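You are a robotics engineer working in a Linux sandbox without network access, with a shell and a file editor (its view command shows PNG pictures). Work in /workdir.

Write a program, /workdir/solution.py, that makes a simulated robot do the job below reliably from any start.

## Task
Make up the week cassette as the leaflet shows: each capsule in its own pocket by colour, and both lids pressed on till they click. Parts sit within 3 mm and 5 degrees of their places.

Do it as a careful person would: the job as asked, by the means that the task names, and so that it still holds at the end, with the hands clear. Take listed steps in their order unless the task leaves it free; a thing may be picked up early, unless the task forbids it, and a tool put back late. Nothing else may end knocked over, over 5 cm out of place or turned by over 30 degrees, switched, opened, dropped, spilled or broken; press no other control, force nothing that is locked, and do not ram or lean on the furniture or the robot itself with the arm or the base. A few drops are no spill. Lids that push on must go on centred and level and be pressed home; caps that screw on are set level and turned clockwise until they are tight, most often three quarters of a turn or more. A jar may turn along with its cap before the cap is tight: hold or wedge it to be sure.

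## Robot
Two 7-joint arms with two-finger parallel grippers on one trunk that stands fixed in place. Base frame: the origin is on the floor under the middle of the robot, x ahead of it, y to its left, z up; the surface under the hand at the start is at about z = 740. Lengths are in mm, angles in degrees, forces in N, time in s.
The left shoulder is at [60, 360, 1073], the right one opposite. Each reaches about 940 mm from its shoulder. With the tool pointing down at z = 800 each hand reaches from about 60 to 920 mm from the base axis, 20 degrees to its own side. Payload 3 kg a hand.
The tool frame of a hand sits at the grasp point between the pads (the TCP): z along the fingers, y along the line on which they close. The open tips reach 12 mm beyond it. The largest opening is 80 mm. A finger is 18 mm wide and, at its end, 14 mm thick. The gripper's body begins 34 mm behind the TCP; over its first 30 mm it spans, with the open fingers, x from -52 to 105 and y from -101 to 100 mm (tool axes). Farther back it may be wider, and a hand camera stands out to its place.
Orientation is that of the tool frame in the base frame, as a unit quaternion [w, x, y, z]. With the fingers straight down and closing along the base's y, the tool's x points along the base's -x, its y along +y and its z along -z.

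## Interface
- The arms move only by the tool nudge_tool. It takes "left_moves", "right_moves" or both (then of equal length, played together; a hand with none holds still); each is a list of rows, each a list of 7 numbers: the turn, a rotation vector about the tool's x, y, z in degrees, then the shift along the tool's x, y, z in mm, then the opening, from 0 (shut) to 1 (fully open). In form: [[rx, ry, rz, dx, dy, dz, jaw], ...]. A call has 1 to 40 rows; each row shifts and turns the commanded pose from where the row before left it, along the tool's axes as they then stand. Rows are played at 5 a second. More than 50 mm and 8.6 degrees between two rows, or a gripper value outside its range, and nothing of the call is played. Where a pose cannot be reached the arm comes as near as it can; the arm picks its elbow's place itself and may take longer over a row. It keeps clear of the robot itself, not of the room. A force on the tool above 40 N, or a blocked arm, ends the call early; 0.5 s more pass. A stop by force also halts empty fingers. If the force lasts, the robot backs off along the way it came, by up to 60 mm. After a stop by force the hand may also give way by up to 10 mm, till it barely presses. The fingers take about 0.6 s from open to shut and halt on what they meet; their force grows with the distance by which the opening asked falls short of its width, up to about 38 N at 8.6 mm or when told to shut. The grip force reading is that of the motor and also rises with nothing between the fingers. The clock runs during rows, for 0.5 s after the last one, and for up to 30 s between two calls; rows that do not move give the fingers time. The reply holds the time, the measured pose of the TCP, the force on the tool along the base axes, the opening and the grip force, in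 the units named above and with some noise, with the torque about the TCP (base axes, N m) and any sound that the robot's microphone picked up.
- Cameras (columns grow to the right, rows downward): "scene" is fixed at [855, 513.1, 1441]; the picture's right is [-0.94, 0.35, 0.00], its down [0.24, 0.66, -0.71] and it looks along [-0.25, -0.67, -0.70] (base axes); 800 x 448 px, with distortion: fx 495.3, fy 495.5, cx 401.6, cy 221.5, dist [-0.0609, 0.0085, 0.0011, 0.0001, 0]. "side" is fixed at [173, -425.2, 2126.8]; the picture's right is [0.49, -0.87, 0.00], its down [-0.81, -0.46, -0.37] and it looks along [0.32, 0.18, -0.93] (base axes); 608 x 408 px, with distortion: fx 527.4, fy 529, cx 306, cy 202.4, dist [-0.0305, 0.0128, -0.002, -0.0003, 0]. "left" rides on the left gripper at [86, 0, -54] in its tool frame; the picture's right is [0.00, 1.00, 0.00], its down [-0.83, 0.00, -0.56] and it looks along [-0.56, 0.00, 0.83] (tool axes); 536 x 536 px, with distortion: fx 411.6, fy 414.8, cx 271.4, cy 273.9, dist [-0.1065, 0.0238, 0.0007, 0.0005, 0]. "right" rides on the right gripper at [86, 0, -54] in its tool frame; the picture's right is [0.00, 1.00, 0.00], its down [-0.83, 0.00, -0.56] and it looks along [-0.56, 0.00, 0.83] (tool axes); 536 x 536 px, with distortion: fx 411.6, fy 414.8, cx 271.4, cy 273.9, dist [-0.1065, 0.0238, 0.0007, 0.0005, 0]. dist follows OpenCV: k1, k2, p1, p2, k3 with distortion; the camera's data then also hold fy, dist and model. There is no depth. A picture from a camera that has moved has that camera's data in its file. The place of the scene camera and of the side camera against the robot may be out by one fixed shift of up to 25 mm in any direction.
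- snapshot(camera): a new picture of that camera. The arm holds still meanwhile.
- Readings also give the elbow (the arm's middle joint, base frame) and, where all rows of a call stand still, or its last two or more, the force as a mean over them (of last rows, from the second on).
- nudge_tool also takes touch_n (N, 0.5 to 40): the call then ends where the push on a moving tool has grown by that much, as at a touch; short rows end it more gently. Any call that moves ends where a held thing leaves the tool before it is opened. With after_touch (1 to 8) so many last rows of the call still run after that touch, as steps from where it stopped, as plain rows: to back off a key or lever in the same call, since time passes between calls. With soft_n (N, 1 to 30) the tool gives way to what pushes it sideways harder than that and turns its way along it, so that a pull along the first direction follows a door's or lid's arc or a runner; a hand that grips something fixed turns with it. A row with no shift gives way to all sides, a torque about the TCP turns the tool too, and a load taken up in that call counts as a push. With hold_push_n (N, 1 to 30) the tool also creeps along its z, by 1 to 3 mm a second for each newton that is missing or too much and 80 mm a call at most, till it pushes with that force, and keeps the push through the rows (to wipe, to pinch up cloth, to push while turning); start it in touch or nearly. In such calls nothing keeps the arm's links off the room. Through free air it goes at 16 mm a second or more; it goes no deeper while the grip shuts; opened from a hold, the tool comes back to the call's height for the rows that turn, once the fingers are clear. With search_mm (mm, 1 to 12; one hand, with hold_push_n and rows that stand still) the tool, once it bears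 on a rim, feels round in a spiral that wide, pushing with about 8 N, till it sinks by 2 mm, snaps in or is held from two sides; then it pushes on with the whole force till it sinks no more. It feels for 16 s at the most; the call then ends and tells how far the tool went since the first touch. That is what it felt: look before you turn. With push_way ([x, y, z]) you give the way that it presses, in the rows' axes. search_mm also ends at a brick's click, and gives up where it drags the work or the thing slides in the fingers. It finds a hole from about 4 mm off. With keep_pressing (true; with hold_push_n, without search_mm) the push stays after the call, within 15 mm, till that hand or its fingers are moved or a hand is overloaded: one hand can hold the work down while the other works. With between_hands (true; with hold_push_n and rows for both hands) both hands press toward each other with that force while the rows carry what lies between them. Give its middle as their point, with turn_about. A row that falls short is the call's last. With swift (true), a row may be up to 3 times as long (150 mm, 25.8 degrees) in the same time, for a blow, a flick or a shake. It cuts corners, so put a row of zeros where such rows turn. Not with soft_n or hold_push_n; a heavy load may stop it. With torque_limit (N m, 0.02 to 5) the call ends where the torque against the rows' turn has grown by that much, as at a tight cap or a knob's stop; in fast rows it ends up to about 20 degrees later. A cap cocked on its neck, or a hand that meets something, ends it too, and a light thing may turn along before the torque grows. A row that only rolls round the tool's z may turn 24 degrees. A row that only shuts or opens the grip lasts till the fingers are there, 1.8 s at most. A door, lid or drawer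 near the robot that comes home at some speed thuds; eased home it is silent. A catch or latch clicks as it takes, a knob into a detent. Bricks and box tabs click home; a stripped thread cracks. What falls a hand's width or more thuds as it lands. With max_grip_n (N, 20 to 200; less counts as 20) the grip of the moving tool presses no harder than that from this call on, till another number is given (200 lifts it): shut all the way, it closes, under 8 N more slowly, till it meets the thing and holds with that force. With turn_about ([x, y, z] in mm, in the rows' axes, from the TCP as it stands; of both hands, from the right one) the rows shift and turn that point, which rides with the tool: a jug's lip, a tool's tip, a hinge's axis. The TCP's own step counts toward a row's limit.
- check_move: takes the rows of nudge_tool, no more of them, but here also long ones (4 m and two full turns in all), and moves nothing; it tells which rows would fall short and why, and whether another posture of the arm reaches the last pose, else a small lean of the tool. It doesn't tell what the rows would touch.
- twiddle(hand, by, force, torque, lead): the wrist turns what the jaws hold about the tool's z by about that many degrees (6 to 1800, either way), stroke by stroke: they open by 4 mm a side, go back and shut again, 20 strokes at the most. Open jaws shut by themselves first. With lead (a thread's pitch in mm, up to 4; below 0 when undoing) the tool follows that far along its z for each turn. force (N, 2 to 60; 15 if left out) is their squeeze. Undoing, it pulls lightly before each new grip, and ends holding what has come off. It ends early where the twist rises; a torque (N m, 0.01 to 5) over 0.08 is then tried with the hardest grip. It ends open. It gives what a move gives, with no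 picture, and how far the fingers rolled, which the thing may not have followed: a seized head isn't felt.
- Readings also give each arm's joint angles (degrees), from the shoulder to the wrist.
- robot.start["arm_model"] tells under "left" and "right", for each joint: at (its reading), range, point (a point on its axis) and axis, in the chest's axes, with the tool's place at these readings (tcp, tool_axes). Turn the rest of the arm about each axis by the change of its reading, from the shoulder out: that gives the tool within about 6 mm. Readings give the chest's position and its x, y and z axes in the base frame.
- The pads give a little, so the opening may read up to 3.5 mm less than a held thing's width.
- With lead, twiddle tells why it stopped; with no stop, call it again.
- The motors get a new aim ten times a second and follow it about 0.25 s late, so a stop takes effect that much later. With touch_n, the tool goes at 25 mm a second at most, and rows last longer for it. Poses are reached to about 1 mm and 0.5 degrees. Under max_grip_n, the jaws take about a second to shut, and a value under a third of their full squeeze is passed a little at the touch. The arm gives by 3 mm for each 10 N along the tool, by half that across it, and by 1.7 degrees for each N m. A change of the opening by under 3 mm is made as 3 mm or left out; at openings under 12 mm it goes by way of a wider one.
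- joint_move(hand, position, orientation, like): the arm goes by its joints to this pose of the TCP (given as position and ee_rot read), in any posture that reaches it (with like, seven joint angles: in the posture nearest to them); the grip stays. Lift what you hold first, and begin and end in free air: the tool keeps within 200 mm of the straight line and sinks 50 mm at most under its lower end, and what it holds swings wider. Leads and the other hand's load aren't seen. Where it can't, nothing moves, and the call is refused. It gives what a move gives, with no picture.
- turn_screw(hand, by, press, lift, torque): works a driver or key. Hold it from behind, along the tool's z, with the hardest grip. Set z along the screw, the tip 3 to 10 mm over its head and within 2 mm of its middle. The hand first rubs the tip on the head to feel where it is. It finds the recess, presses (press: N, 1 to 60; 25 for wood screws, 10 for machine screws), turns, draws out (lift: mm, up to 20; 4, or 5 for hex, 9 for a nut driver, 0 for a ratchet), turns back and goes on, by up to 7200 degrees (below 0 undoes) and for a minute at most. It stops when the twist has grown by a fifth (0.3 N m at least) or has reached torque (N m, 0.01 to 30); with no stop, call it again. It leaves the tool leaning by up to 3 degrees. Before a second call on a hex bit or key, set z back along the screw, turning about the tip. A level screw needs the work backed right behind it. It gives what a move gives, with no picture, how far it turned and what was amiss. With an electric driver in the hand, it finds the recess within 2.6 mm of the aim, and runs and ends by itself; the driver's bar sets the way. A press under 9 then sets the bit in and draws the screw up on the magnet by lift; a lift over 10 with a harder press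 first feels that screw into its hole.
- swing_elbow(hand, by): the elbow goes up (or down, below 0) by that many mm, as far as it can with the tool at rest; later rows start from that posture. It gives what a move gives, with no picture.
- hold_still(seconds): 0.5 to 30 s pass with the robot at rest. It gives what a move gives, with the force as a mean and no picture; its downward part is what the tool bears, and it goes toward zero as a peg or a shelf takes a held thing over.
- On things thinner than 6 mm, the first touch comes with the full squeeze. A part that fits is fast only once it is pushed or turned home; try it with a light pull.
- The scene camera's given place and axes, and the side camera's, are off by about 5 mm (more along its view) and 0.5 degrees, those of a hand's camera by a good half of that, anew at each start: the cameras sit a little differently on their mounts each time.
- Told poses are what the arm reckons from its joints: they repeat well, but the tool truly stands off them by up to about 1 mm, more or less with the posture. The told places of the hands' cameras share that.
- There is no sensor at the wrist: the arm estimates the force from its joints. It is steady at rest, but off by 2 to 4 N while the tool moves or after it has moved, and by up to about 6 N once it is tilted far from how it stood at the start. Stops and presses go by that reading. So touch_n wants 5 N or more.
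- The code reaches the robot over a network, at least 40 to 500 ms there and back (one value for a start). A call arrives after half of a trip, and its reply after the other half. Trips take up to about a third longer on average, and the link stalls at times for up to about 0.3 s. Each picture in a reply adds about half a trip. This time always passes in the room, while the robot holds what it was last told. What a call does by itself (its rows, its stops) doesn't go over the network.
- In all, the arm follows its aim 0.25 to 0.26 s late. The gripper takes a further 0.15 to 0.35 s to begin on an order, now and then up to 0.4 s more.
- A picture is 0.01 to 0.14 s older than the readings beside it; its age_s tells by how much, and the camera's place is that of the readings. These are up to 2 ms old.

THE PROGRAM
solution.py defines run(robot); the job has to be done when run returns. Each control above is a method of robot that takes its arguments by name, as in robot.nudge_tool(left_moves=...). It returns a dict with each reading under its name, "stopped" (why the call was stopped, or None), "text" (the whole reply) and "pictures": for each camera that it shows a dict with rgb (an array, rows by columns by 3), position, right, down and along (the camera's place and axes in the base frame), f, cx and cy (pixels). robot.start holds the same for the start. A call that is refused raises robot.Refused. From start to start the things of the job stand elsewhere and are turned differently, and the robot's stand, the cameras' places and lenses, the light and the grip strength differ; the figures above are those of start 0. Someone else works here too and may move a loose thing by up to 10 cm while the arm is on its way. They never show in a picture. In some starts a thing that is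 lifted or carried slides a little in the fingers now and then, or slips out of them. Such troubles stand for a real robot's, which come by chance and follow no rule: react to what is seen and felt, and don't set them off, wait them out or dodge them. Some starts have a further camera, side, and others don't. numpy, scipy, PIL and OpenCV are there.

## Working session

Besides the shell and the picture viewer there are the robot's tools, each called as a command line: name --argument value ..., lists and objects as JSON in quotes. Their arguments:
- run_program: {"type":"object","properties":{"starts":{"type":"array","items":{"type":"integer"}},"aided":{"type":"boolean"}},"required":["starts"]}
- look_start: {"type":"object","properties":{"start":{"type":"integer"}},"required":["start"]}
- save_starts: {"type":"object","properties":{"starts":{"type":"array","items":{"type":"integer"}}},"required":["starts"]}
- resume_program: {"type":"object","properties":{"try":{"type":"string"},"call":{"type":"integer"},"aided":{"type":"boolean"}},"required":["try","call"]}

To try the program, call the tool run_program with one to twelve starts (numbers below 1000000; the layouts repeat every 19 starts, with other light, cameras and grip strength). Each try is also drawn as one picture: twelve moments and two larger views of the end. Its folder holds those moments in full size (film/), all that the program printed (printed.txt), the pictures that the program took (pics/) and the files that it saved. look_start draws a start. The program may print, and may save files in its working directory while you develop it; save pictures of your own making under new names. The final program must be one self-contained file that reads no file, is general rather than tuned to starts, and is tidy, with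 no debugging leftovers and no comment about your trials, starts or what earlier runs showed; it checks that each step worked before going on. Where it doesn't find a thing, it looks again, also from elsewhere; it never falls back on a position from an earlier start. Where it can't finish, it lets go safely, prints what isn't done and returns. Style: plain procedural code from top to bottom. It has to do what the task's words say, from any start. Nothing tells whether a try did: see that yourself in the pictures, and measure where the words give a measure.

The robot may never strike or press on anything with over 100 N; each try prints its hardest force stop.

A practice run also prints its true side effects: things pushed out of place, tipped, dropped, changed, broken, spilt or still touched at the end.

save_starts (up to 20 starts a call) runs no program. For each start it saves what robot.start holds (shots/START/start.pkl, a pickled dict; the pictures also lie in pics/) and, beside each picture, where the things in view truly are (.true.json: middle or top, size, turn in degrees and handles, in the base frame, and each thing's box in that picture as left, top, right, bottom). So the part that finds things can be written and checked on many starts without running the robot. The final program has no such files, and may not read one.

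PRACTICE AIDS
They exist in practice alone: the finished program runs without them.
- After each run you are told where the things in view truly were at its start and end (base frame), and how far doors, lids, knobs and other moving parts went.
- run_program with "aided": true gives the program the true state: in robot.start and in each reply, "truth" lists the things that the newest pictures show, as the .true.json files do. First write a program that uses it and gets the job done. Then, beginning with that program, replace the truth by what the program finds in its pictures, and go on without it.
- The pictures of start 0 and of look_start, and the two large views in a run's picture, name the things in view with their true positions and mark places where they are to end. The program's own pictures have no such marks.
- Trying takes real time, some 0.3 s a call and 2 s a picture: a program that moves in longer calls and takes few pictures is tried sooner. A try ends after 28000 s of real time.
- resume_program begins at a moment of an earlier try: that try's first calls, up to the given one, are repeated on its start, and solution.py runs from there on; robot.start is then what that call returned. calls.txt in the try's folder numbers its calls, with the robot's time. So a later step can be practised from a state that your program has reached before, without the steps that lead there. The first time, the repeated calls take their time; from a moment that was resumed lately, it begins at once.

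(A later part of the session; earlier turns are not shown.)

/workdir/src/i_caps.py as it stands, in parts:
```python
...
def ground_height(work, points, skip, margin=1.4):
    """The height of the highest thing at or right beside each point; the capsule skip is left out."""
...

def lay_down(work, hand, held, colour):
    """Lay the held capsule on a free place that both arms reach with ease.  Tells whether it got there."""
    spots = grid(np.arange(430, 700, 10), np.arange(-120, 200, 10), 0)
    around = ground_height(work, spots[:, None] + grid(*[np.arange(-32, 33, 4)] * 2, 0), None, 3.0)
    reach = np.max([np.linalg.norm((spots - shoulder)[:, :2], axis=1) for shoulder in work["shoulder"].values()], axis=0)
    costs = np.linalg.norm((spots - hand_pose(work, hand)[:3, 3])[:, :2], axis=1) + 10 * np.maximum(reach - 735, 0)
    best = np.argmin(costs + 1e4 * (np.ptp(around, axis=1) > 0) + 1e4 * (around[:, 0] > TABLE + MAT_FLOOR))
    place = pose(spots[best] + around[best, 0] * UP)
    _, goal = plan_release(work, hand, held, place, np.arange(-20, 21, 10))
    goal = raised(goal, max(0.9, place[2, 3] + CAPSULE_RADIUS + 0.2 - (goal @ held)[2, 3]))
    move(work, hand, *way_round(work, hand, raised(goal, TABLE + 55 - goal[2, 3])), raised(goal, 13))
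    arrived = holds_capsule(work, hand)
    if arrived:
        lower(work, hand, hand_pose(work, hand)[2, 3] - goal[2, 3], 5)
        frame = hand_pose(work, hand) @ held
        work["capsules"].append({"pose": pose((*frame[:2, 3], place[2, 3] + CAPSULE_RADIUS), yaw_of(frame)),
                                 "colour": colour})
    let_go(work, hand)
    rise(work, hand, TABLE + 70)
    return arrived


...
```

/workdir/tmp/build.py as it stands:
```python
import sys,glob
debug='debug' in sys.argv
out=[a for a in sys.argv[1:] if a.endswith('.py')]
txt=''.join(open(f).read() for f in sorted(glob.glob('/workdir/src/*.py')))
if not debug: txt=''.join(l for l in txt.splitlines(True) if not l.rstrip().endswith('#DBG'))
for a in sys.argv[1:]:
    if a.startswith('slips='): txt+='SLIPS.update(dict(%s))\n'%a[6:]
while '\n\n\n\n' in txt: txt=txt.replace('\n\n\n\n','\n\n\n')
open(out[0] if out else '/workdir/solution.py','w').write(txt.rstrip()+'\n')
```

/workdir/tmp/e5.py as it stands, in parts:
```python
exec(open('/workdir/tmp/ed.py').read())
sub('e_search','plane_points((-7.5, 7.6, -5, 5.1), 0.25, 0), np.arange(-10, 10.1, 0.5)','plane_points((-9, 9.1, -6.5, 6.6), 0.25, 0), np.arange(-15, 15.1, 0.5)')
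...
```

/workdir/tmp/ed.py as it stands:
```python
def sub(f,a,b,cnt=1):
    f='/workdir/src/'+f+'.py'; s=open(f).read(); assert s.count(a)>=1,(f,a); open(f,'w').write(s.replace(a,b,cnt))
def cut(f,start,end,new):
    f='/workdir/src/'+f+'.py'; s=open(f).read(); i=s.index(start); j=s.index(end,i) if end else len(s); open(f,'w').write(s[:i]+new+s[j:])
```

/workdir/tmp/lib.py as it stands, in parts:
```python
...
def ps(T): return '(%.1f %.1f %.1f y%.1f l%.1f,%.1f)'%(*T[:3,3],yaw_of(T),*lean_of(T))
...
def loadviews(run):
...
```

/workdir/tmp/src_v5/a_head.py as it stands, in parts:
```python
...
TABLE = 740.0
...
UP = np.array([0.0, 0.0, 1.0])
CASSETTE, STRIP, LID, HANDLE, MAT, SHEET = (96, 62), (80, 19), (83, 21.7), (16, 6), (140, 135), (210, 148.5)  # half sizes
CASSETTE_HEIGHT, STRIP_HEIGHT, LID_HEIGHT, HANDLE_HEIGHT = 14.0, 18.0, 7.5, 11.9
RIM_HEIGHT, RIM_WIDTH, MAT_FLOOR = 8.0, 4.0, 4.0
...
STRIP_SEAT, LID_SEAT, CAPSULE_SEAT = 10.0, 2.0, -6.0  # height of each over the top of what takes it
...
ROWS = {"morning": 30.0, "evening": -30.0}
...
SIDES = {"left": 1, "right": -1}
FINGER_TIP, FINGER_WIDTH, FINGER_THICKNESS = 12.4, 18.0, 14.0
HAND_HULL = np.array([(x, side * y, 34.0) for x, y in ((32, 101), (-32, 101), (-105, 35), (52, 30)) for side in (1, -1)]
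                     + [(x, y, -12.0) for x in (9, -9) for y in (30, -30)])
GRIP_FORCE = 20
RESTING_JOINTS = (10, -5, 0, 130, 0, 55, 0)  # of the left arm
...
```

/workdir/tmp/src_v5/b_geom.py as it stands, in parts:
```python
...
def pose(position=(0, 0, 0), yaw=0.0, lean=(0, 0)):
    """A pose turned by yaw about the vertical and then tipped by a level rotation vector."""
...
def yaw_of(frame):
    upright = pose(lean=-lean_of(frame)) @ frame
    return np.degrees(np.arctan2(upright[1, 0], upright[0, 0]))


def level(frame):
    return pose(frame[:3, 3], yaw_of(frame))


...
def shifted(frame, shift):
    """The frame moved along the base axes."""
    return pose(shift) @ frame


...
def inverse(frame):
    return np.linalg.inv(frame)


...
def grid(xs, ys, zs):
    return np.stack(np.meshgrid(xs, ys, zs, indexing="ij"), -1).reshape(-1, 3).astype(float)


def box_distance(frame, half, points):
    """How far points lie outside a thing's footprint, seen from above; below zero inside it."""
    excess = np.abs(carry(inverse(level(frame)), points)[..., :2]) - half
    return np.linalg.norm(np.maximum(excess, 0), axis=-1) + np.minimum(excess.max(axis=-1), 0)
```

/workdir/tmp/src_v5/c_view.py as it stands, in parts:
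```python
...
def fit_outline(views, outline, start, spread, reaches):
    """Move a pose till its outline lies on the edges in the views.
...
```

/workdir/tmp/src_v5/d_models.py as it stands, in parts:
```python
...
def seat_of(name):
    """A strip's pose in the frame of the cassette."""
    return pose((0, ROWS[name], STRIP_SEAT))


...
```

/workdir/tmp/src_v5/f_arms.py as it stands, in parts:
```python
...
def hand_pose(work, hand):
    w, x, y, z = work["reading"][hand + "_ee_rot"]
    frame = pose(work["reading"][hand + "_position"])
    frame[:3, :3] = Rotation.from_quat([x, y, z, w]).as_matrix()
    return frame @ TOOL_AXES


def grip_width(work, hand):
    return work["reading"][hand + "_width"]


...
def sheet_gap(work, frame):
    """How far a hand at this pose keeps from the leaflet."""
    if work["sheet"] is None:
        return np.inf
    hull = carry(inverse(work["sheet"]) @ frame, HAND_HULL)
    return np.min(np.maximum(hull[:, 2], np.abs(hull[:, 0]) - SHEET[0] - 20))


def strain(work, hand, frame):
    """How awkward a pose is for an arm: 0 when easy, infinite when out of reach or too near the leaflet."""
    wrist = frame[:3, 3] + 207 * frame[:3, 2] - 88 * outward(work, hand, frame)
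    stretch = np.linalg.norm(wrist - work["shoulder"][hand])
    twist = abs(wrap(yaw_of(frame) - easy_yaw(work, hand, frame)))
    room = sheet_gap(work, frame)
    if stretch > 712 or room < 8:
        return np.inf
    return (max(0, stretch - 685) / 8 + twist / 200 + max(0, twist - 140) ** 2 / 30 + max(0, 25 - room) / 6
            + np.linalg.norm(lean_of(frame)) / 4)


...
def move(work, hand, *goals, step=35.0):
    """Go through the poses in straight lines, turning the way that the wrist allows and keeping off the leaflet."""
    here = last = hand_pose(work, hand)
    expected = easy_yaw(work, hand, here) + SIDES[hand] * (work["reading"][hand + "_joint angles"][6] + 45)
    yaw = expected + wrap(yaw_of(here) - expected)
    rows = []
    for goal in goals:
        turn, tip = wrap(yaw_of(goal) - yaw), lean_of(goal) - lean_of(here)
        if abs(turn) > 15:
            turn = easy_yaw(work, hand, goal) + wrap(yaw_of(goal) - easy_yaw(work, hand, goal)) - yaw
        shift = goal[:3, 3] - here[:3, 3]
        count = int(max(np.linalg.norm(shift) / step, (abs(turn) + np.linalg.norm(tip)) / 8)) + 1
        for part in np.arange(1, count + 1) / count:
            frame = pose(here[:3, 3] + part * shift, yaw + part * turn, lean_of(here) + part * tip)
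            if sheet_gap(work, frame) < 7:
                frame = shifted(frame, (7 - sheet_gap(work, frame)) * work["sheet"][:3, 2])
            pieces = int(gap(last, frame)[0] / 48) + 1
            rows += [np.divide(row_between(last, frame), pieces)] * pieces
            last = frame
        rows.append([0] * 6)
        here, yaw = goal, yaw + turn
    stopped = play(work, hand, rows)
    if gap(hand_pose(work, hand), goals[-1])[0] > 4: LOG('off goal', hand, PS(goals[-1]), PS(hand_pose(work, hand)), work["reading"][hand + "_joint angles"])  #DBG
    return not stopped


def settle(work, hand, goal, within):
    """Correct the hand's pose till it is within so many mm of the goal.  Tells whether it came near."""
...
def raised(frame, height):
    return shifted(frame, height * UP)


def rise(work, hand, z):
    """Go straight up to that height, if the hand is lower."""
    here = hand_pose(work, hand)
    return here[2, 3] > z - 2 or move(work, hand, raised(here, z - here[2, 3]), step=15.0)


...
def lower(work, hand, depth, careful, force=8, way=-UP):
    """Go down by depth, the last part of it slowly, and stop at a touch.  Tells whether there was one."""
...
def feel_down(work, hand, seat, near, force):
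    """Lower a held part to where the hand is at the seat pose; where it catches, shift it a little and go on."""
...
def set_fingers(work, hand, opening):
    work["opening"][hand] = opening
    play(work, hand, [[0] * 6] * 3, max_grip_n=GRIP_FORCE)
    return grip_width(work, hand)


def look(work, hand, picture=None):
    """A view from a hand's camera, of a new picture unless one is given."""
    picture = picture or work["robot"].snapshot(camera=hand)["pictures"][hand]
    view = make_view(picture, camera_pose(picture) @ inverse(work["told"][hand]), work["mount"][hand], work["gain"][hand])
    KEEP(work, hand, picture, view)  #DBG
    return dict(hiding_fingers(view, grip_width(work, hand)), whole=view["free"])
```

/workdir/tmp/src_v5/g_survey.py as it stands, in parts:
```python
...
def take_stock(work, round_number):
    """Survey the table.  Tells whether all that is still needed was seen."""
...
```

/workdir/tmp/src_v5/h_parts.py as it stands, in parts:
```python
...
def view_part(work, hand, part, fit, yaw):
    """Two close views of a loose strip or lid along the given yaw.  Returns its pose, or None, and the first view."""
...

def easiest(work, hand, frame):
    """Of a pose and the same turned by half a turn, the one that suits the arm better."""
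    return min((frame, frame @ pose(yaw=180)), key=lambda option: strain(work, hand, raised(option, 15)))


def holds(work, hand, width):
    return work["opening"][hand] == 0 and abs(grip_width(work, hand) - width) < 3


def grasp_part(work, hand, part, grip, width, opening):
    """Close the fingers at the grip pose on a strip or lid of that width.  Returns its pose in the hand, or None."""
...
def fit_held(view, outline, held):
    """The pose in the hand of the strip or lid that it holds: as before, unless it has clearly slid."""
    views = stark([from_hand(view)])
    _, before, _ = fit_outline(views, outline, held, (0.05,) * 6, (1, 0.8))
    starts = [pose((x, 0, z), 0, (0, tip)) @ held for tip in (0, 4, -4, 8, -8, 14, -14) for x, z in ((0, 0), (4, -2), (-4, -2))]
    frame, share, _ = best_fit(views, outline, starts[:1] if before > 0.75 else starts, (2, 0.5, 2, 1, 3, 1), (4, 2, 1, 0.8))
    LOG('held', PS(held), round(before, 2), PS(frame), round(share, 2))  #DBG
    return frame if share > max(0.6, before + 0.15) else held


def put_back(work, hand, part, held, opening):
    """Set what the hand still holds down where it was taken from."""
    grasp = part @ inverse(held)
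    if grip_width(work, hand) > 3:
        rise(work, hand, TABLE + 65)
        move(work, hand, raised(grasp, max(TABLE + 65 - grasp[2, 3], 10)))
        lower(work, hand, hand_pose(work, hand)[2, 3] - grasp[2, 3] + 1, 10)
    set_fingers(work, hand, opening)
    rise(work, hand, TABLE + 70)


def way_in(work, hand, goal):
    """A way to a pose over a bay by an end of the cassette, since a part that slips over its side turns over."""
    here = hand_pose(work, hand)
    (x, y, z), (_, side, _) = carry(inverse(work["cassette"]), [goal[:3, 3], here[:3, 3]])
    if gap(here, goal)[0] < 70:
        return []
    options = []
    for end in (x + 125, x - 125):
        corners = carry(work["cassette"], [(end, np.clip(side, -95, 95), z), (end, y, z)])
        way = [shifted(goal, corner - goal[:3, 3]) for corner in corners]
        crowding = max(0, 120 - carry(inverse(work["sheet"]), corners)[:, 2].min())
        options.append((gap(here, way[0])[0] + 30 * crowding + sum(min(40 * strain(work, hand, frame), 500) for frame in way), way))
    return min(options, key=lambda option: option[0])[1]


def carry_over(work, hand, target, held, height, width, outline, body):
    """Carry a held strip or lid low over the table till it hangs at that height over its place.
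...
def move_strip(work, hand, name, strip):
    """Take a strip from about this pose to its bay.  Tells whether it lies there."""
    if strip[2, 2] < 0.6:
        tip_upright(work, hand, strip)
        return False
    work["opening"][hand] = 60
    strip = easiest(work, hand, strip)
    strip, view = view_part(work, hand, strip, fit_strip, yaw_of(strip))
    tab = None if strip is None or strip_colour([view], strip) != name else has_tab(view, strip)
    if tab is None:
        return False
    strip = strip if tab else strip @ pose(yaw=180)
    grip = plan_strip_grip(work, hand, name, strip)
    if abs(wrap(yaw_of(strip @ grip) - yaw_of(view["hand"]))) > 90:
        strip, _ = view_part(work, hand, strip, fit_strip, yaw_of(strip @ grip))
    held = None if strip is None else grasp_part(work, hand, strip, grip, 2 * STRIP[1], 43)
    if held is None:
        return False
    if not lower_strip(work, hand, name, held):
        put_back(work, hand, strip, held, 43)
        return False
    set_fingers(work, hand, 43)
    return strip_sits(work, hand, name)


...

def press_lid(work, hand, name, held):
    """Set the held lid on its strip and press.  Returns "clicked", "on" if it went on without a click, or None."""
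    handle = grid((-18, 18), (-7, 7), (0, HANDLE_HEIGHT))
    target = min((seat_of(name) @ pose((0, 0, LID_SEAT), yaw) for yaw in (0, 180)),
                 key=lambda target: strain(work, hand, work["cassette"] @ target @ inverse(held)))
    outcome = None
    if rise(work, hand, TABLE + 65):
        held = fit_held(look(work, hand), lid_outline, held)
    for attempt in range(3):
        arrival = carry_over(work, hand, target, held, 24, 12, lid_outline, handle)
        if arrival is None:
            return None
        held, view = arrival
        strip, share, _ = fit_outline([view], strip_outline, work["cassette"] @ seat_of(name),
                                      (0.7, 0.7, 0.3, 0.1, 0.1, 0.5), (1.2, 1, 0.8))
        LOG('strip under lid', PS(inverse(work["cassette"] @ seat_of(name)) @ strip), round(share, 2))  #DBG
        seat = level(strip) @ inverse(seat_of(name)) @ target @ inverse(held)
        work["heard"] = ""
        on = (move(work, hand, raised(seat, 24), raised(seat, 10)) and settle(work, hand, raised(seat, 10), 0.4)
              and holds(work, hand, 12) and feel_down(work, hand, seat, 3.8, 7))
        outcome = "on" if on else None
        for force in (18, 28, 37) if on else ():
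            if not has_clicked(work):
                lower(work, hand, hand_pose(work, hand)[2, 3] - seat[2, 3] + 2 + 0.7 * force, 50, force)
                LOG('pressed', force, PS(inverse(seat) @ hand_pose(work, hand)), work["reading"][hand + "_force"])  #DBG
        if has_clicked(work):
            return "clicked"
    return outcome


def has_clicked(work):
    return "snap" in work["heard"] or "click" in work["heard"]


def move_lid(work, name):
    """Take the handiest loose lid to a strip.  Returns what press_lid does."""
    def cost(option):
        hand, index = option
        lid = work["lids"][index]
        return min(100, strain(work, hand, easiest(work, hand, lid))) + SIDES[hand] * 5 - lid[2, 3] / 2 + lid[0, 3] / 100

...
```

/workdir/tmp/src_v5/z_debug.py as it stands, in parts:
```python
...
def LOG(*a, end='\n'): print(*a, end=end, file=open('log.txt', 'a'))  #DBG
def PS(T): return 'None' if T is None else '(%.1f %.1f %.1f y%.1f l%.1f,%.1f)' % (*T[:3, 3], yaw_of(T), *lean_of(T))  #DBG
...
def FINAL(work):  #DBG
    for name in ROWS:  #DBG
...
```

View /workdir/start0/pics/000_scene.png

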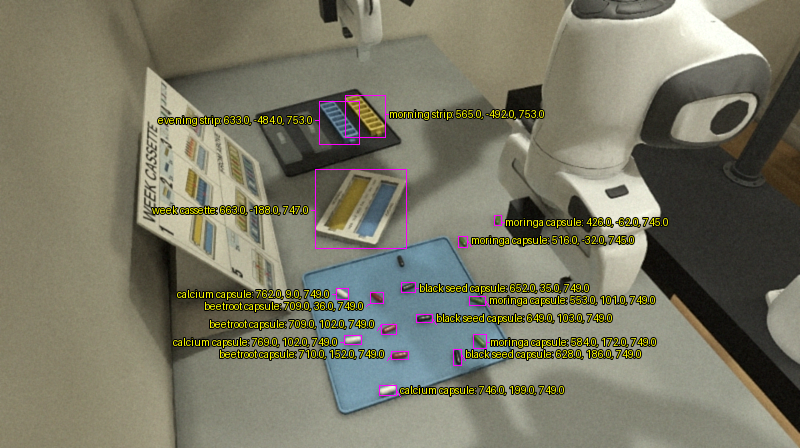

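```bash
cd /workdir; cp -r src tmp/src_v6; cat > tmp/e6.py <<'EOF'
exec(open('/workdir/tmp/ed.py').read())
cut('a_head','HAND_HULL =','GRIP_FORCE','''HAND_CORNERS = np.array([(-105, 0, 34), (-105, 35, 34), (-32, 101, 34), (32, 101, 34), (52, 30, 34), (52, 0, 34),
                         (9, 30, -12), (-9, 30, -12)])
HAND_HULL = np.vstack([np.linspace(HAND_CORNERS[:-1], HAND_CORNERS[1:], 6).reshape(-1, 3) * (1, side, 1) for side in (1, -1)])
''')
sub('f_arms','SHEET[0] - 20','SHEET[0] - 4')
cut('i_caps','def lay_down','    _, goal = plan_release','''def free_place(work, hand, half):
    """The nearest flat and free place of that half size that both arms reach with ease."""
    spots = grid(np.arange(430, 700, 10), np.arange(-120, 200, 10), 0)
    around = ground_height(work, spots[:, None] + grid(*[np.arange(-size, size + 1, 4) for size in half], 0), None, 3.0)
    reach = np.max([np.linalg.norm((spots - shoulder)[:, :2], axis=1) for shoulder in work["shoulder"].values()], axis=0)
    costs = np.linalg.norm((spots - hand_pose(work, hand)[:3, 3])[:, :2], axis=1) + 10 * np.maximum(reach - 735, 0)
    best = np.argmin(costs + 1e4 * (np.ptp(around, axis=1) > 0) + 1e4 * (around[:, 0] > TABLE + MAT_FLOOR))
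    return pose(spots[best] + around[best, 0] * UP)


def lay_down(work, hand, held, colour):
    """Lay the held capsule on a free place.  Tells whether it got there."""
    place = free_place(work, hand, (32, 32))
''')
cut('h_parts','def put_back','def way_in','''def put_down(work, hand, place, held, opening):
    """Set the strip or lid down at that pose, if the hand still holds it.  Tells whether it got there."""
    grasp = place @ inverse(held)
    if grip_width(work, hand) > 3:
        rise(work, hand, TABLE + 70)
        move(work, hand, raised(grasp, max(TABLE + 70 - grasp[2, 3], 10)))
    arrived = grip_width(work, hand) > 3
    if arrived:
        lower(work, hand, hand_pose(work, hand)[2, 3] - grasp[2, 3] + 5, 15)
    set_fingers(work, hand, opening)
    rise(work, hand, TABLE + 70)
    return arrived


''')
sub('h_parts','put_back(work, hand, strip, held, 43)','put_down(work, hand, strip, held, 43)')
cut('h_parts','def press_lid',None,'''def press_lid(work, hand, name, held):
    """Set the held lid on its strip and press it home.  Tells whether it clicked."""
    handle = grid((-18, 18), (-7, 7), (0, HANDLE_HEIGHT))
    target = min((seat_of(name) @ pose((0, 0, LID_SEAT), yaw) for yaw in (0, 180)),
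                 key=lambda target: strain(work, hand, work["cassette"] @ target @ inverse(held)))
    if rise(work, hand, TABLE + 65):
        held = fit_held(look(work, hand), lid_outline, held)
    for attempt in range(2):
        arrival = carry_over(work, hand, target, held, 24, 2 * HANDLE[1], lid_outline, handle)
        if arrival is None:
            break
        held, view = arrival
        strip, share, _ = fit_outline([view], strip_outline, work["cassette"] @ seat_of(name),
                                      (0.7, 0.7, 0.3, 0.1, 0.1, 0.5), (1.2, 1, 0.8))
        LOG('strip under lid', PS(inverse(work["cassette"] @ seat_of(name)) @ strip), round(share, 2))  #DBG
        seat = level(strip) @ inverse(seat_of(name)) @ target @ inverse(held)
        work["heard"] = ""
        on = (move(work, hand, raised(seat, 24), raised(seat, 10)) and settle(work, hand, raised(seat, 10), 0.4)
              and holds(work, hand, 2 * HANDLE[1]) and feel_down(work, hand, seat, 3.8, 7))
        for force in (18, 28, 37) if on else ():
            if not has_clicked(work):
                lower(work, hand, hand_pose(work, hand)[2, 3] - seat[2, 3] + 2 + 0.7 * force, 50, force)
                LOG('pressed', force, PS(inverse(seat) @ hand_pose(work, hand)), work["reading"][hand + "_force"])  #DBG
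        if has_clicked(work):
            return True
    return False


def has_clicked(work):
    return "snap" in work["heard"] or "click" in work["heard"]


def move_lid(work, name):
    """Take the handiest loose lid to a strip, or to a place where it can be taken better.  False after a mishap."""
    def cost(option):
        hand, index = option
        lid = work["lids"][index]
        return min(100, strain(work, hand, easiest(work, hand, lid))) + SIDES[hand] * 5 - lid[2, 3] / 2 + lid[0, 3] / 100

    hand, index = min(((hand, index) for hand in SIDES for index in range(len(work["lids"]))), key=cost)
    work["opening"][hand] = 44
    guess = easiest(work, hand, work["lids"].pop(index))
    lid, _ = view_part(work, hand, guess, fit_lid, yaw_of(guess))
    grip = pose((-np.clip(work["mount"][hand][0, 3] + LID[0] + 4, 0, 6), 0, FINGER_TIP + 2.5))
    held = None if lid is None else grasp_part(work, hand, lid, grip, 2 * HANDLE[1], 24)
    if held is None:
        work["doubts"].append(guess)
        return False
    if box_distance(work["cassette"], CASSETTE, lid[:3, 3]) > 10 and press_lid(work, hand, name, held):
        work["closed"].add(name)
        set_fingers(work, hand, 24)
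        return rise(work, hand, TABLE + 90)
    place = raised(free_place(work, hand, (LID[0] + 13, 44)), LID_HEIGHT)
    LOG('SET ASIDE', PS(place))  #DBG
    if not put_down(work, hand, place, held, 24):
        return False
    work["lids"].append(place)
    return True


def close_strip(work, name):
    """Go on till a lid has clicked on a strip; after each mishap the whole table is looked over anew."""
    for attempt in range(10):
        if name not in work["closed"] and not (work["lids"] and move_lid(work, name)):
            LOG('MISHAP')  #DBG
            take_stock(work, attempt)
    return name in work["closed"]
''')
EOF
python3 tmp/e6.py; grep -h "held (" runs/01[5689]_*/log.txt runs/020*/log.txt | grep -v "^  held" | python3 -c "
import sys,re,numpy as np
for l in sys.stdin:
    m=re.findall(r'\((\S+) (\S+) (\S+) y(\S+) l(\S+),(\S+)\) ([\d.]+)',l)
    if len(m)==2:
        a,b=np.array(m,float)
        if b[6]>a[6]+.1: print(l.strip()[:150])
" | head -50
```

```text
#14 held (0.0 -0.0 -4.0 y-180.0 l0.0,0.2) 0.53 (-0.2 0.0 -5.4 y-180.0 l0.2,0.0) 0.87
#107 held (2.0 0.0 -14.9 y0.0 l0.0,0.3) 0.83 (1.3 -0.2 -15.6 y0.0 l-0.1,0.8) 0.93
#117 held (0.9 0.0 -15.7 y0.0 l0.0,-0.1) 0.51 (1.2 -1.1 -15.7 y0.2 l-0.5,-3.4) 0.77
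#118 held (1.2 -1.1 -15.7 y0.2 l-0.5,-3.4) 0.78 (0.7 -1.5 -15.4 y-0.0 l-0.7,-4.3) 0.89
#106 held (-0.1 0.0 -14.9 y0.0 l0.0,-0.1) 0.61 (2.7 -1.1 -15.9 y0.7 l-0.4,-0.4) 0.78
#108 held (2.7 -1.1 -15.9 y0.7 l-0.4,-0.4) 0.25 (0.4 -0.8 -12.0 y0.8 l-0.3,-0.4) 0.88
#109 held (0.4 -0.8 -12.0 y0.8 l-0.3,-0.4) 0.67 (-1.4 -0.3 -12.2 y0.2 l-0.0,-1.7) 0.95
#19 held (-0.3 -0.0 -4.5 y-180.0 l-0.0,0.1) 0.85 (1.3 -0.1 -4.7 y179.6 l1.3,-0.3) 0.99
#20 held (-0.3 -0.0 -4.5 y-180.0 l-0.0,0.1) 0.87 (1.3 -0.1 -4.7 y179.7 l1.4,-0.3) 0.99
#96 held (3.3 0.0 -15.0 y0.0 l0.0,-0.2) 0.64 (3.7 -0.3 -19.1 y-0.3 l-0.1,0.8) 0.96
#100 held (2.4 0.0 -15.8 y0.0 l0.0,0.2) 0.61 (3.7 0.3 -14.0 y-0.1 l0.0,2.1) 0.97
#102 held (3.7 0.3 -14.0 y-0.1 l0.0,2.1) 0.6 (3.6 0.1 -17.0 y-0.2 l-0.2,3.2) 0.94
#104 held (3.6 0.1 -17.0 y-0.2 l-0.2,3.2) 0.7 (1.3 -0.1 -18.3 y-0.4 l-0.5,2.0) 0.98
#32 held (0.8 -0.0 -4.9 y-180.0 l0.0,0.1) 0.66 (4.8 -0.1 -4.4 y-179.9 l0.4,-2.8) 0.99
#130 held (1.9 0.0 -14.8 y0.0 l0.0,0.0) 0.88 (1.5 0.3 -15.6 y-0.2 l0.1,-0.8) 1.0
#58 held (0.3 0.0 -4.8 y0.0 l0.0,0.1) 0.72 (1.5 -0.1 -4.7 y-0.1 l-0.6,-0.3) 1.0
#74 held (-0.5 0.0 -4.3 y0.0 l0.0,-0.1) 0.74 (-0.8 -0.2 -2.9 y-0.1 l-0.1,-0.1) 1.0
#229 held (-0.0 0.0 -16.4 y0.0 l0.0,0.1) 0.73 (-4.9 -0.5 -15.7 y0.9 l-0.1,14.3) 0.95
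#150 held (0.2 0.0 -14.5 y0.0 l0.0,0.3) 0.86 (0.8 0.1 -14.0 y0.1 l-0.5,-0.2) 1.0
#155 held (0.1 0.0 -15.5 y0.0 l0.0,0.2) 0.78 (0.3 -0.1 -14.2 y0.2 l-0.0,0.0) 0.95
#26 held (-0.7 -0.0 -4.6 y-180.0 l0.0,-0.2) 0.83 (1.0 0.1 -6.4 y180.0 l0.2,-1.1) 0.97
#27 held (-0.7 -0.0 -4.6 y-180.0 l0.0,-0.2) 0.81 (1.0 0.0 -6.4 y179.9 l0.1,-1.1) 0.95
#157 held (1.2 0.0 -16.5 y0.0 l0.0,0.1) 0.64 (-1.8 0.1 -20.0 y-0.3 l-0.2,-7.4) 0.93
#159 held (-1.8 0.1 -20.0 y-0.3 l-0.2,-7.4) 0.75 (0.2 0.5 -20.8 y0.4 l-0.1,-5.3) 0.86
#14 held (-0.4 -0.0 -4.1 y-180.0 l0.0,-0.0) 0.68 (-2.0 -0.1 -4.2 y-179.9 l0.4,0.2) 0.96
#26 held (0.1 -0.0 -4.5 y-180.0 l0.0,-0.0) 0.86 (-2.8 0.1 -2.8 y-179.9 l-0.0,0.8) 0.99
#27 held (0.1 -0.0 -4.5 y-180.0 l0.0,-0.0) 0.84 (-2.8 0.0 -2.8 y-179.9 l-0.0,0.8) 1.0
#42 held (0.6 0.0 -4.8 y-180.0 l-0.0,0.3) 0.58 (0.3 -0.1 -5.8 y179.4 l-0.1,-0.2) 0.99
#158 held (1.5 0.0 -16.3 y0.0 l0.0,0.1) 0.74 (7.5 -0.3 -18.3 y-0.6 l-0.1,-10.0) 0.96
#171 held (2.4 0.0 -15.4 y0.0 l0.0,-0.0) 0.57 (-1.2 0.7 -19.3 y-0.8 l0.4,-3.2) 0.96
```

```bash
cd /workdir; cat > tmp/e7.py <<'EOF'
exec(open('/workdir/tmp/ed.py').read())
sub('h_parts','share > max(0.6, before + 0.15) else held','share > max(0.6, min(before + 0.15, (before + 2) / 3)) else held')
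EOF
python3 tmp/e7.py; python3 tmp/build.py debug; python3 -c "
exec(open('/workdir/tmp/lib.py').read())
for run in ('020_start1','018_start0'):
    E=loadviews(run); e=[e for e in E.values() if len(e['state']['lids'])==2][0]; w=dict(e['state'],shoulder={h: np.array([60., 360. * SIDES[h], 1073.]) for h in SIDES})
    for l in w['lids']:
        f=easiest(w,'right',l); print(ps(f),[round(sheet_gap(w,g),1) for g in (f@pose((0,0,15)),f@pose((-12,0,45)),f@pose((-45,40,100)))],strain(w,'right',raised(f,15)))
    print(ps(w['sheet']))
"
```

```text
(780.5 -365.4 752.8 y92.5 l0.1,4.0) [np.float64(11.8), np.float64(24.4), np.float64(62.8)] 3.2967030435168083
(712.3 -369.2 749.3 y92.3 l-0.3,6.4) [np.float64(39.2), np.float64(50.8), np.float64(107.5)] 1.8307741170081837
(834.8 -99.2 740.0 y-89.8 l0.2,-60.1)
(778.2 -462.5 754.1 y97.3 l-2.4,4.1) [np.float64(4.7), np.float64(16.3), np.float64(58.9)] inf
(702.7 -480.2 754.7 y96.9 l-0.0,1.0) [np.float64(59.0), np.float64(71.9), np.float64(127.3)] 0.5531555077484678
(842.3 -195.2 740.0 y-91.4 l-1.5,-60.2)
```

```bash
cd /workdir; cat > tmp/e8.py <<'EOF'
exec(open('/workdir/tmp/ed.py').read())
sub('f_arms','or room < 8:','or room < 5:')
sub('f_arms','''sheet_gap(work, frame) < 7:
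                frame = shifted(frame, (7 - sheet_gap''','''sheet_gap(work, frame) < 2:
                frame = shifted(frame, (2 - sheet_gap''')
cut('h_parts','def easiest','def holds(','''def easiest(work, hand, frame, grip=pose(15 * UP)):
    """Of a thing's pose and the same turned by half a turn, the one at which that grip suits the arm better."""
    return min((frame, frame @ pose(yaw=180)), key=lambda option: strain(work, hand, option @ grip))


''')
sub('h_parts','''    target = min((seat_of(name) @ pose((0, 0, LID_SEAT), yaw) for yaw in (0, 180)),
                 key=lambda target: strain(work, hand, work["cassette"] @ target @ inverse(held)))
''','''    target = inverse(work["cassette"]) @ easiest(work, hand, work["cassette"] @ raised(seat_of(name), LID_SEAT))
''')
cut('h_parts','def move_lid','def close_strip','''def plan_lid_grip(work, hand, lid):
    """The cost of taking a lid, its pose that suits, the grip in its frame and the width between the fingers.

    The handle is taken by its sides, so far back that the camera sees the lid's end; by its ends if there is no room.
    """
    back = np.clip(work["mount"][hand][0, 3] + LID[0] + 4, 0, 6)
    options = []
    for cost, grip, width in ((0, pose((-back, 0, 0)), 2 * HANDLE[1]), (50, pose(yaw=90), 2 * HANDLE[0])):
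        grip = raised(grip, FINGER_TIP + 2.5)
        frame = easiest(work, hand, lid, grip)
        cost += min(100, strain(work, hand, level(frame) @ grip)) + SIDES[hand] * 5 - lid[2, 3] / 2 + lid[0, 3] / 100
        options.append((cost, frame, grip, width))
    return min(options, key=lambda option: option[0])


def move_lid(work, name):
    """Take the handiest loose lid to a strip, or to a place where it can be taken better.  False after a mishap."""
    hand, index = min(((hand, index) for hand in SIDES for index in range(len(work["lids"]))),
                      key=lambda option: plan_lid_grip(work, option[0], work["lids"][option[1]])[0])
    _, guess, grip, width = plan_lid_grip(work, hand, work["lids"].pop(index))
    work["opening"][hand] = 44
    lid, _ = view_part(work, hand, guess, fit_lid, yaw_of(guess @ grip))
    held = None if lid is None else grasp_part(work, hand, lid, grip, width, width + 12)
    if held is None:
        work["doubts"].append(guess)
        return False
    well_taken = width == 2 * HANDLE[1] and box_distance(work["cassette"], CASSETTE, lid[:3, 3]) > 10
    if well_taken and press_lid(work, hand, name, held):
        work["closed"].add(name)
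        set_fingers(work, hand, width + 12)
        return rise(work, hand, TABLE + 90)
    place = easiest(work, hand, raised(free_place(work, hand, (96, 44)), LID_HEIGHT), inverse(held))
    LOG('SET ASIDE', PS(place))  #DBG
    if not put_down(work, hand, place, held, width + 12):
        return False
    work["lids"].append(place)
    return True


''')
EOF
python3 tmp/e8.py; sed -n '/^def grasp_part/,/^def fit_held/p' src/h_parts.py | tail -5
cat > tmp/drv_lid.py <<'EOF'
def drive(work, hand):
    global sheet_gap
    real = sheet_gap
    sheet_gap = lambda work, frame: real(work, frame) - 8
    work["busy"] = hand
    take_stock(work, 0)
    for name in ROWS: LOG('closed', close_strip(work, name))
    FINAL(work)
EOF
grep -n "=== lids" -B4 -A3 runs/018_start0/log.txt | cut -c1-150
```

```text
        return None
    return inverse(grip @ pose(error[:3, 3] * (1, 0, 1), 0, (0, lean_of(error)[1])))


def fit_held(view, outline, held):
222-  pocket evening 3 [0.95 0.   0.13] red R[1.0 0.0 z758 yaw -1]
223-  pocket evening 4 [ 0.02  0.   -0.03] black R[-1.1 0.2 z758 yaw 3]
224-  pocket evening 5 [-0.38  0.   -0.7 ] green R[0.4 0.6 z758 yaw 1]
225-  pocket evening 6 [ 0.02  0.   -0.05] black R[1.0 0.4 z758 yaw 1]
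226:=== lids 1147.1
227-   #110 part (703.9 -474.3 747.7 y97.1 l1.3,-0.4) 1.1 T[690 -203 755 y-128 t0]
228-   #111 part (702.7 -478.4 751.9 y96.6 l0.2,0.0) 1.01 T[690 -203 755 y-128 t0]
229-grasp (-0.7 0.1 0.1 y-0.1 l0.1,0.1)
```

```bash
cd /workdir; python3 tmp/dev.py 018_start0 109 tmp/drv_lid.py
```

```text
resume 018_start0 call 544 hand right
```

resume_program --try "018_start0" --call 544 --aided true

```text
start 0: the program ran to its end; ended at 1348 s after 97 calls; force stops 0; side effects: none; picture: runs/021_start0/film.png
truly, at the start (base frame, mm): week cassette middle [663.0, -188.0, 747.0], turned -128.0 degrees; morning strip middle [565.0, -492.0, 753.0], turned -83.0 degrees; moringa capsule middle [553.0, 101.0, 749.0], turned 134.0 degrees; beetroot capsule middle [709.0, 102.0, 749.0], turned 7.0 degrees; moringa capsule middle [426.0, -62.0, 745.0], turned 52.0 degrees; beetroot capsule middle [709.0, 36.0, 749.0], turned 118.0 degrees; moringa capsule middle [516.0, -32.0, 745.0], turned -88.0 degrees; calcium capsule middle [769.0, 102.0, 749.0], turned -7.0 degrees; calcium capsule middle [762.0, 9.0, 749.0], turned 123.0 degrees; evening strip middle [633.0, -484.0, 753.0], turned -83.0 degrees; black seed capsule middle [628.0, 186.0, 749.0], turned 77.0 degrees; calcium capsule middle [746.0, 199.0, 749.0], turned 0.0 degrees; black seed capsule middle [649.0, 103.0, 749.0], turned -7.0 degrees; beetroot capsule middle [710.0, 152.0, 749.0], turned -7.0 degrees; black seed capsule middle [652.0, 35.0, 749.0], turned 5.0 degrees; moringa capsule middle [584.0, 172.0, 749.0], turned 109.0 degrees
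truly, at the end (base frame, mm): week cassette middle [664.0, -188.0, 747.0], turned -128.0 degrees; morning strip middle [690.0, -203.0, 755.0], turned -128.0 degrees; moringa capsule middle [675.0, -225.0, 758.0], turned 141.0 degrees; beetroot capsule middle [687.0, -207.0, 758.0], turned 141.0 degrees; moringa capsule middle [701.0, -189.0, 758.0], turned 142.0 degrees; beetroot capsule middle [714.0, -171.0, 758.0], turned 142.0 degrees; moringa capsule middle [613.0, -203.0, 758.0], turned -38.0 degrees; calcium capsule middle [647.0, -258.0, 758.0], turned -39.0 degrees; calcium capsule middle [660.0, -241.0, 758.0], turned 142.0 degrees; evening strip middle [642.0, -166.0, 755.0], turned -128.0 degrees; black seed capsule middle [652.0, -151.0, 758.0], turned 143.0 degrees; calcium capsule middle [667.0, -134.0, 758.0], turned -37.0 degrees; black seed capsule middle [625.0, -187.0, 758.0], turned -37.0 degrees; beetroot capsule middle [641.0, -170.0, 758.0], turned -38.0 degrees; black seed capsule middle [601.0, -221.0, 758.0], turned 142.0 degrees; moringa capsule middle [728.0, -156.0, 758.0], turned 141.0 degrees
```

```bash
cd /workdir; cut -c1-220 runs/021_start0/log.txt; python3 tmp/dev.py 020_start8 154 tmp/drv_lid.py; sed -i 's/real(work, frame) - 8/real(work, frame)/' solution.py
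```

```text
   #1    #2    #3    #4    #5    #6    #7    #8    #9 lids 0.90(778.4 -462.2 753.6 y97.7 l-1.8,4.0) 0.88(702.8 -480.1 754.5 y96.8 l-0.1,1.0) 0.52(652.4 -256.4 753.1 y140.4 l6.5,-7.7)
parts (665.9 -188.4 755.1 y-127.9 l-0.2,0.0) mat (680.8 76.3 748.2 y-0.6 l-0.0,0.0) (778.4 -462.2 753.6 y97.7 l-1.8,4.0) (702.8 -480.1 754.5 y96.8 l-0.1,1.0)
capsules
   #10 part (703.9 -474.4 747.7 y97.1 l1.3,-0.5) 1.09 T[690 -203 755 y-128 t0]
   #11 part (702.9 -478.4 751.7 y96.6 l0.2,0.1) 1.0 T[690 -203 755 y-128 t0]
grasp (-0.1 0.3 -0.3 y-0.1 l0.1,0.1)
   #12 held (3.3 0.0 -14.6 y0.0 l0.0,-0.1) 1.0 (2.8 -0.0 -14.4 y0.0 l-0.1,-0.2) 0.96
   #13 held (3.3 0.0 -14.6 y0.0 l0.0,-0.1) 0.94 (3.1 -0.2 -13.6 y-0.3 l-0.2,-1.1) 0.98
   #14 held (3.3 0.0 -14.6 y0.0 l0.0,-0.1) 0.97 (3.2 -0.1 -14.0 y-0.1 l-0.1,-0.6) 1.0
cassette (665.5 -187.4 754.7 y-128.0 l0.5,0.1) 0.94 0.57 T[664 -187 747 y-128 t0]
strip under lid (0.5 -0.1 -0.0 y0.2 l0.0,0.0) 0.94
settle 0.11 0.69
stopped right in row 11 (right hand): touch (687.1 -208.2 781.8 y52.5 l0.2,0.1)
lowered (0.4 -0.1 1.2 y0.1 l0.1,-0.7) [0.8, 0.9, -1.3] None
heard snap
stopped right in row 10 (right hand): touch (687.2 -208.0 780.7 y52.4 l0.1,0.3)
pressed 18 (0.6 -0.0 0.1 y0.0 l0.2,-0.5) [0.7, -0.4, -1.2]
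closed True
   #15 part (779.2 -462.3 751.9 y-81.5 l-0.4,2.8) 1.05 T[690 -203 755 y-128 t0]
   #16 part (778.8 -461.7 752.3 y-81.6 l-0.5,2.6) 1.02 T[690 -203 755 y-128 t0]
grasp (-0.3 0.4 -0.0 y-0.2 l-0.1,0.1)
SET ASIDE (500.0 -120.0 747.5 y0.0 l0.0,0.0)
stopped right in row 21 (right hand): touch (499.6 -120.4 763.1 y89.9 l-0.2,0.0)
   #17 part (500.6 -122.5 748.7 y-0.1 l-2.3,-0.1) 1.01 T[643 -166 755 y-128 t0]
   #18 part (500.4 -122.6 747.9 y-0.1 l0.4,-0.5) 1.05 T[643 -166 755 y-128 t0]
settle 1.05 0.31
grasp (-0.2 -0.0 -0.1 y0.2 l-0.1,0.2)
   #19 held (3.4 0.0 -14.8 y0.0 l0.0,-0.2) 0.92 (3.4 -0.1 -15.0 y-0.3 l0.0,-0.0) 0.92
   #20 held (3.4 0.0 -14.8 y0.0 l0.0,-0.2) 0.99 (3.5 -0.5 -15.1 y-0.2 l-0.2,-1.5) 0.87
   #21 held (3.4 0.0 -14.8 y0.0 l0.0,-0.2) 0.98 (3.6 -0.5 -16.0 y-0.0 l-0.3,-0.9) 1.0
cassette (664.8 -187.7 755.0 y-127.8 l0.2,0.3) 0.86 0.6 T[664 -188 747 y-128 t0]
strip under lid (-0.5 -0.0 -0.1 y0.1 l0.0,-0.0) 0.8
settle 0.77 0.19
lowered (0.2 0.3 -0.6 y-0.1 l-0.0,-0.4) [0.9, -0.6, 1.2] None
heard snap
stopped right in row 10 (right hand): touch (638.4 -171.1 779.1 y52.2 l-0.3,0.4)
pressed 18 (-0.1 0.6 -3.8 y-0.1 l-0.2,-0.5) [0.9, -0.5, 0.2]
closed True
   #22 final lid morning (0.5 -1.5 0.9 y0.1 l-0.6,-0.0) 0.88
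   #23 final lid evening (0.2 -2.5 0.7 y-0.2 l-0.1,0.2) 0.85
resume 020_start8 call 657 hand right
```

resume_program --try "020_start8" --call 657 --aided true

```text
start 8: the program ran to its end; ended at 1240 s after 100 calls; force stops 0; side effects: none; picture: runs/022_start8/film.png
truly, at the start (base frame, mm): week cassette middle [600.0, -214.0, 747.0], turned 176.0 degrees; morning strip middle [550.0, -454.0, 753.0], turned -98.0 degrees; moringa capsule middle [559.0, 145.0, 749.0], turned 125.0 degrees; beetroot capsule middle [695.0, 150.0, 749.0], turned 7.0 degrees; moringa capsule middle [465.0, 19.0, 745.0], turned -69.0 degrees; beetroot capsule middle [695.0, 100.0, 749.0], turned 7.0 degrees; moringa capsule middle [508.0, -10.0, 745.0], turned 85.0 degrees; calcium capsule middle [721.0, 125.0, 749.0], turned 178.0 degrees; calcium capsule middle [755.0, 100.0, 749.0], turned 7.0 degrees; evening strip middle [618.0, -464.0, 753.0], turned -98.0 degrees; black seed capsule middle [625.0, 243.0, 749.0], turned 147.0 degrees; calcium capsule middle [779.0, 244.0, 750.0], turned -73.0 degrees; black seed capsule middle [623.0, 175.0, 749.0], turned -130.0 degrees; beetroot capsule middle [695.0, 200.0, 749.0], turned -7.0 degrees; black seed capsule middle [635.0, 100.0, 749.0], turned -7.0 degrees; moringa capsule middle [552.0, 244.0, 750.0], turned 73.0 degrees
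truly, at the end (base frame, mm): week cassette middle [598.0, -216.0, 747.0], turned 176.0 degrees; morning strip middle [600.0, -246.0, 755.0], turned 176.0 degrees; moringa capsule middle [662.0, -250.0, 758.0], turned 85.0 degrees; beetroot capsule middle [601.0, -187.0, 758.0], turned -94.0 degrees; moringa capsule middle [554.0, -184.0, 758.0], turned -94.0 degrees; beetroot capsule middle [641.0, -248.0, 758.0], turned 86.0 degrees; moringa capsule middle [619.0, -249.0, 758.0], turned 86.0 degrees; calcium capsule middle [553.0, -243.0, 758.0], turned 86.0 degrees; calcium capsule middle [530.0, -242.0, 758.0], turned -93.0 degrees; evening strip middle [604.0, -186.0, 755.0], turned 176.0 degrees; black seed capsule middle [535.0, -182.0, 758.0], turned 86.0 degrees; calcium capsule middle [642.0, -188.0, 758.0], turned -94.0 degrees; black seed capsule middle [578.0, -184.0, 758.0], turned -94.0 degrees; beetroot capsule middle [597.0, -247.0, 758.0], turned -92.0 degrees; black seed capsule middle [622.0, -186.0, 758.0], turned -94.0 degrees; moringa capsule middle [575.0, -246.0, 758.0], turned 85.0 degrees
```

```bash
cd /workdir; cut -c1-200 runs/022_start8/log.txt; cat > tmp/e9.py <<'EOF'
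exec(open('/workdir/tmp/ed.py').read())
sub('h_parts','min(before + 0.15, (before + 2) / 3))','before + np.clip(0.6 * (1 - before), 0.07, 0.15))')
EOF
python3 tmp/e9.py; python3 tmp/build.py debug
```

```text
   #1    #2    #3    #4    #5    #6    #7    #8    #9 lids 0.92(610.7 -245.8 766.2 y175.3 l0.3,-2.3) 0.81(693.3 -435.6 749.6 y76.2 l2.1,6.0) 0.68(647.8 -190.6 759.9 y176.4 l2.6,-0.3)
parts (599.5 -215.8 754.5 y176.4 l-0.2,0.0) mat (664.1 124.2 748.2 y-0.0 l0.0,0.0) (610.7 -245.8 766.2 y175.3 l0.3,-2.3) (693.3 -435.6 749.6 y76.2 l2.1,6.0)
capsules
   #10 part (611.2 -246.2 767.3 y-3.4 l0.2,2.0) 1.02 T[602 -245 755 y176 t0]
   #11 part (610.2 -246.2 768.1 y-3.2 l0.2,4.0) 1.0 T[602 -245 755 y176 t0]
grasp (0.2 -0.4 0.0 y-0.0 l0.3,0.2)
SET ASIDE (610.0 -100.0 747.5 y0.0 l0.0,0.0)
stopped right in row 22 (right hand): touch (608.1 -100.1 762.1 y-0.0 l0.1,0.3)
   #12 part (693.7 -430.4 749.6 y76.2 l1.2,-0.7) 1.08 T[602 -246 755 y176 t0]
   #13 part (692.6 -432.6 751.1 y75.7 l-0.0,0.1) 1.07 T[602 -246 755 y176 t0]
grasp (-0.2 -0.3 0.2 y-0.0 l0.2,-0.0)
   #14 held (2.4 0.0 -15.1 y0.0 l0.0,0.0) 0.97 (1.0 -0.1 -14.4 y-0.2 l0.0,-0.5) 0.93
   #15 held (2.4 0.0 -15.1 y0.0 l0.0,0.0) 0.85 (1.3 -0.1 -14.7 y-0.3 l-0.0,-0.4) 0.96
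   #16 held (1.3 -0.1 -14.7 y-0.3 l-0.0,-0.4) 0.96 (-0.5 0.2 -14.2 y-0.5 l0.0,0.9) 0.96
cassette (600.2 -215.7 754.1 y176.3 l-0.0,-0.2) 0.93 0.59 T[600 -215 747 y176 t0]
strip under lid (0.2 -0.1 0.1 y0.0 l0.0,-0.0) 0.91
settle 0.97 0.38
stopped right in row 11 (right hand): touch (596.5 -245.5 781.7 y-3.6 l0.2,0.2)
lowered (-0.4 -0.2 0.7 y-0.2 l0.2,-0.2) [0.4, -0.5, 1.5] None
stopped right in row 8 (right hand): touch (597.1 -245.6 781.7 y-3.6 l0.2,0.2)
pressed 18 (0.2 -0.2 0.7 y-0.2 l0.2,-0.2) [0.3, -0.3, 2.4]
heard snap
stopped right in row 14 (right hand): touch (597.1 -245.2 778.3 y-3.6 l0.3,0.1)
pressed 28 (0.2 0.2 -2.7 y-0.2 l0.3,-0.3) [0.9, 0.3, 3.8]
closed True
   #17 part (612.0 -99.6 746.7 y0.5 l1.5,0.2) 0.97 T[605 -187 755 y176 t0]
   #18 part (611.5 -100.1 747.5 y0.0 l0.3,0.2) 0.98 T[605 -187 755 y176 t0]
settle 0.56 0.41
grasp (0.0 -0.4 0.1 y0.3 l0.2,-0.2)
   #19 held (2.1 0.0 -15.0 y0.0 l0.0,0.2) 0.91 (0.7 -0.2 -15.0 y-0.2 l-0.3,-0.6) 0.97
   #20 held (2.1 0.0 -15.0 y0.0 l0.0,0.2) 0.92 (0.6 -0.8 -15.6 y-0.4 l-0.7,-1.4) 0.93
   #21 held (2.1 0.0 -15.0 y0.0 l0.0,0.2) 0.96 (0.3 -0.6 -15.0 y0.0 l-0.4,-1.5) 0.97
cassette (598.8 -216.0 754.5 y176.3 l0.2,-0.1) 0.92 0.62 T[599 -216 747 y176 t0]
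strip under lid (0.0 0.1 0.2 y-0.1 l-0.0,-0.0) 0.92
settle 0.42 0.2
stopped right in row 10 (right hand): touch (599.2 -185.5 781.9 y-3.7 l0.1,-0.1)
lowered (0.6 0.6 0.2 y0.1 l0.1,0.0) [2.4, -0.4, 1.8] None
heard snap
stopped right in row 9 (right hand): touch (599.3 -185.9 780.9 y-3.8 l-0.0,-0.2)
pressed 18 (0.7 0.2 -0.8 y0.0 l0.0,-0.1) [2.0, 0.7, 0.8]
closed True
   #22 final lid morning (0.8 -0.7 1.3 y0.1 l-0.2,-0.1) 0.85
   #23 final lid evening (1.1 -0.8 1.8 y-0.1 l-0.7,0.2) 0.87
```

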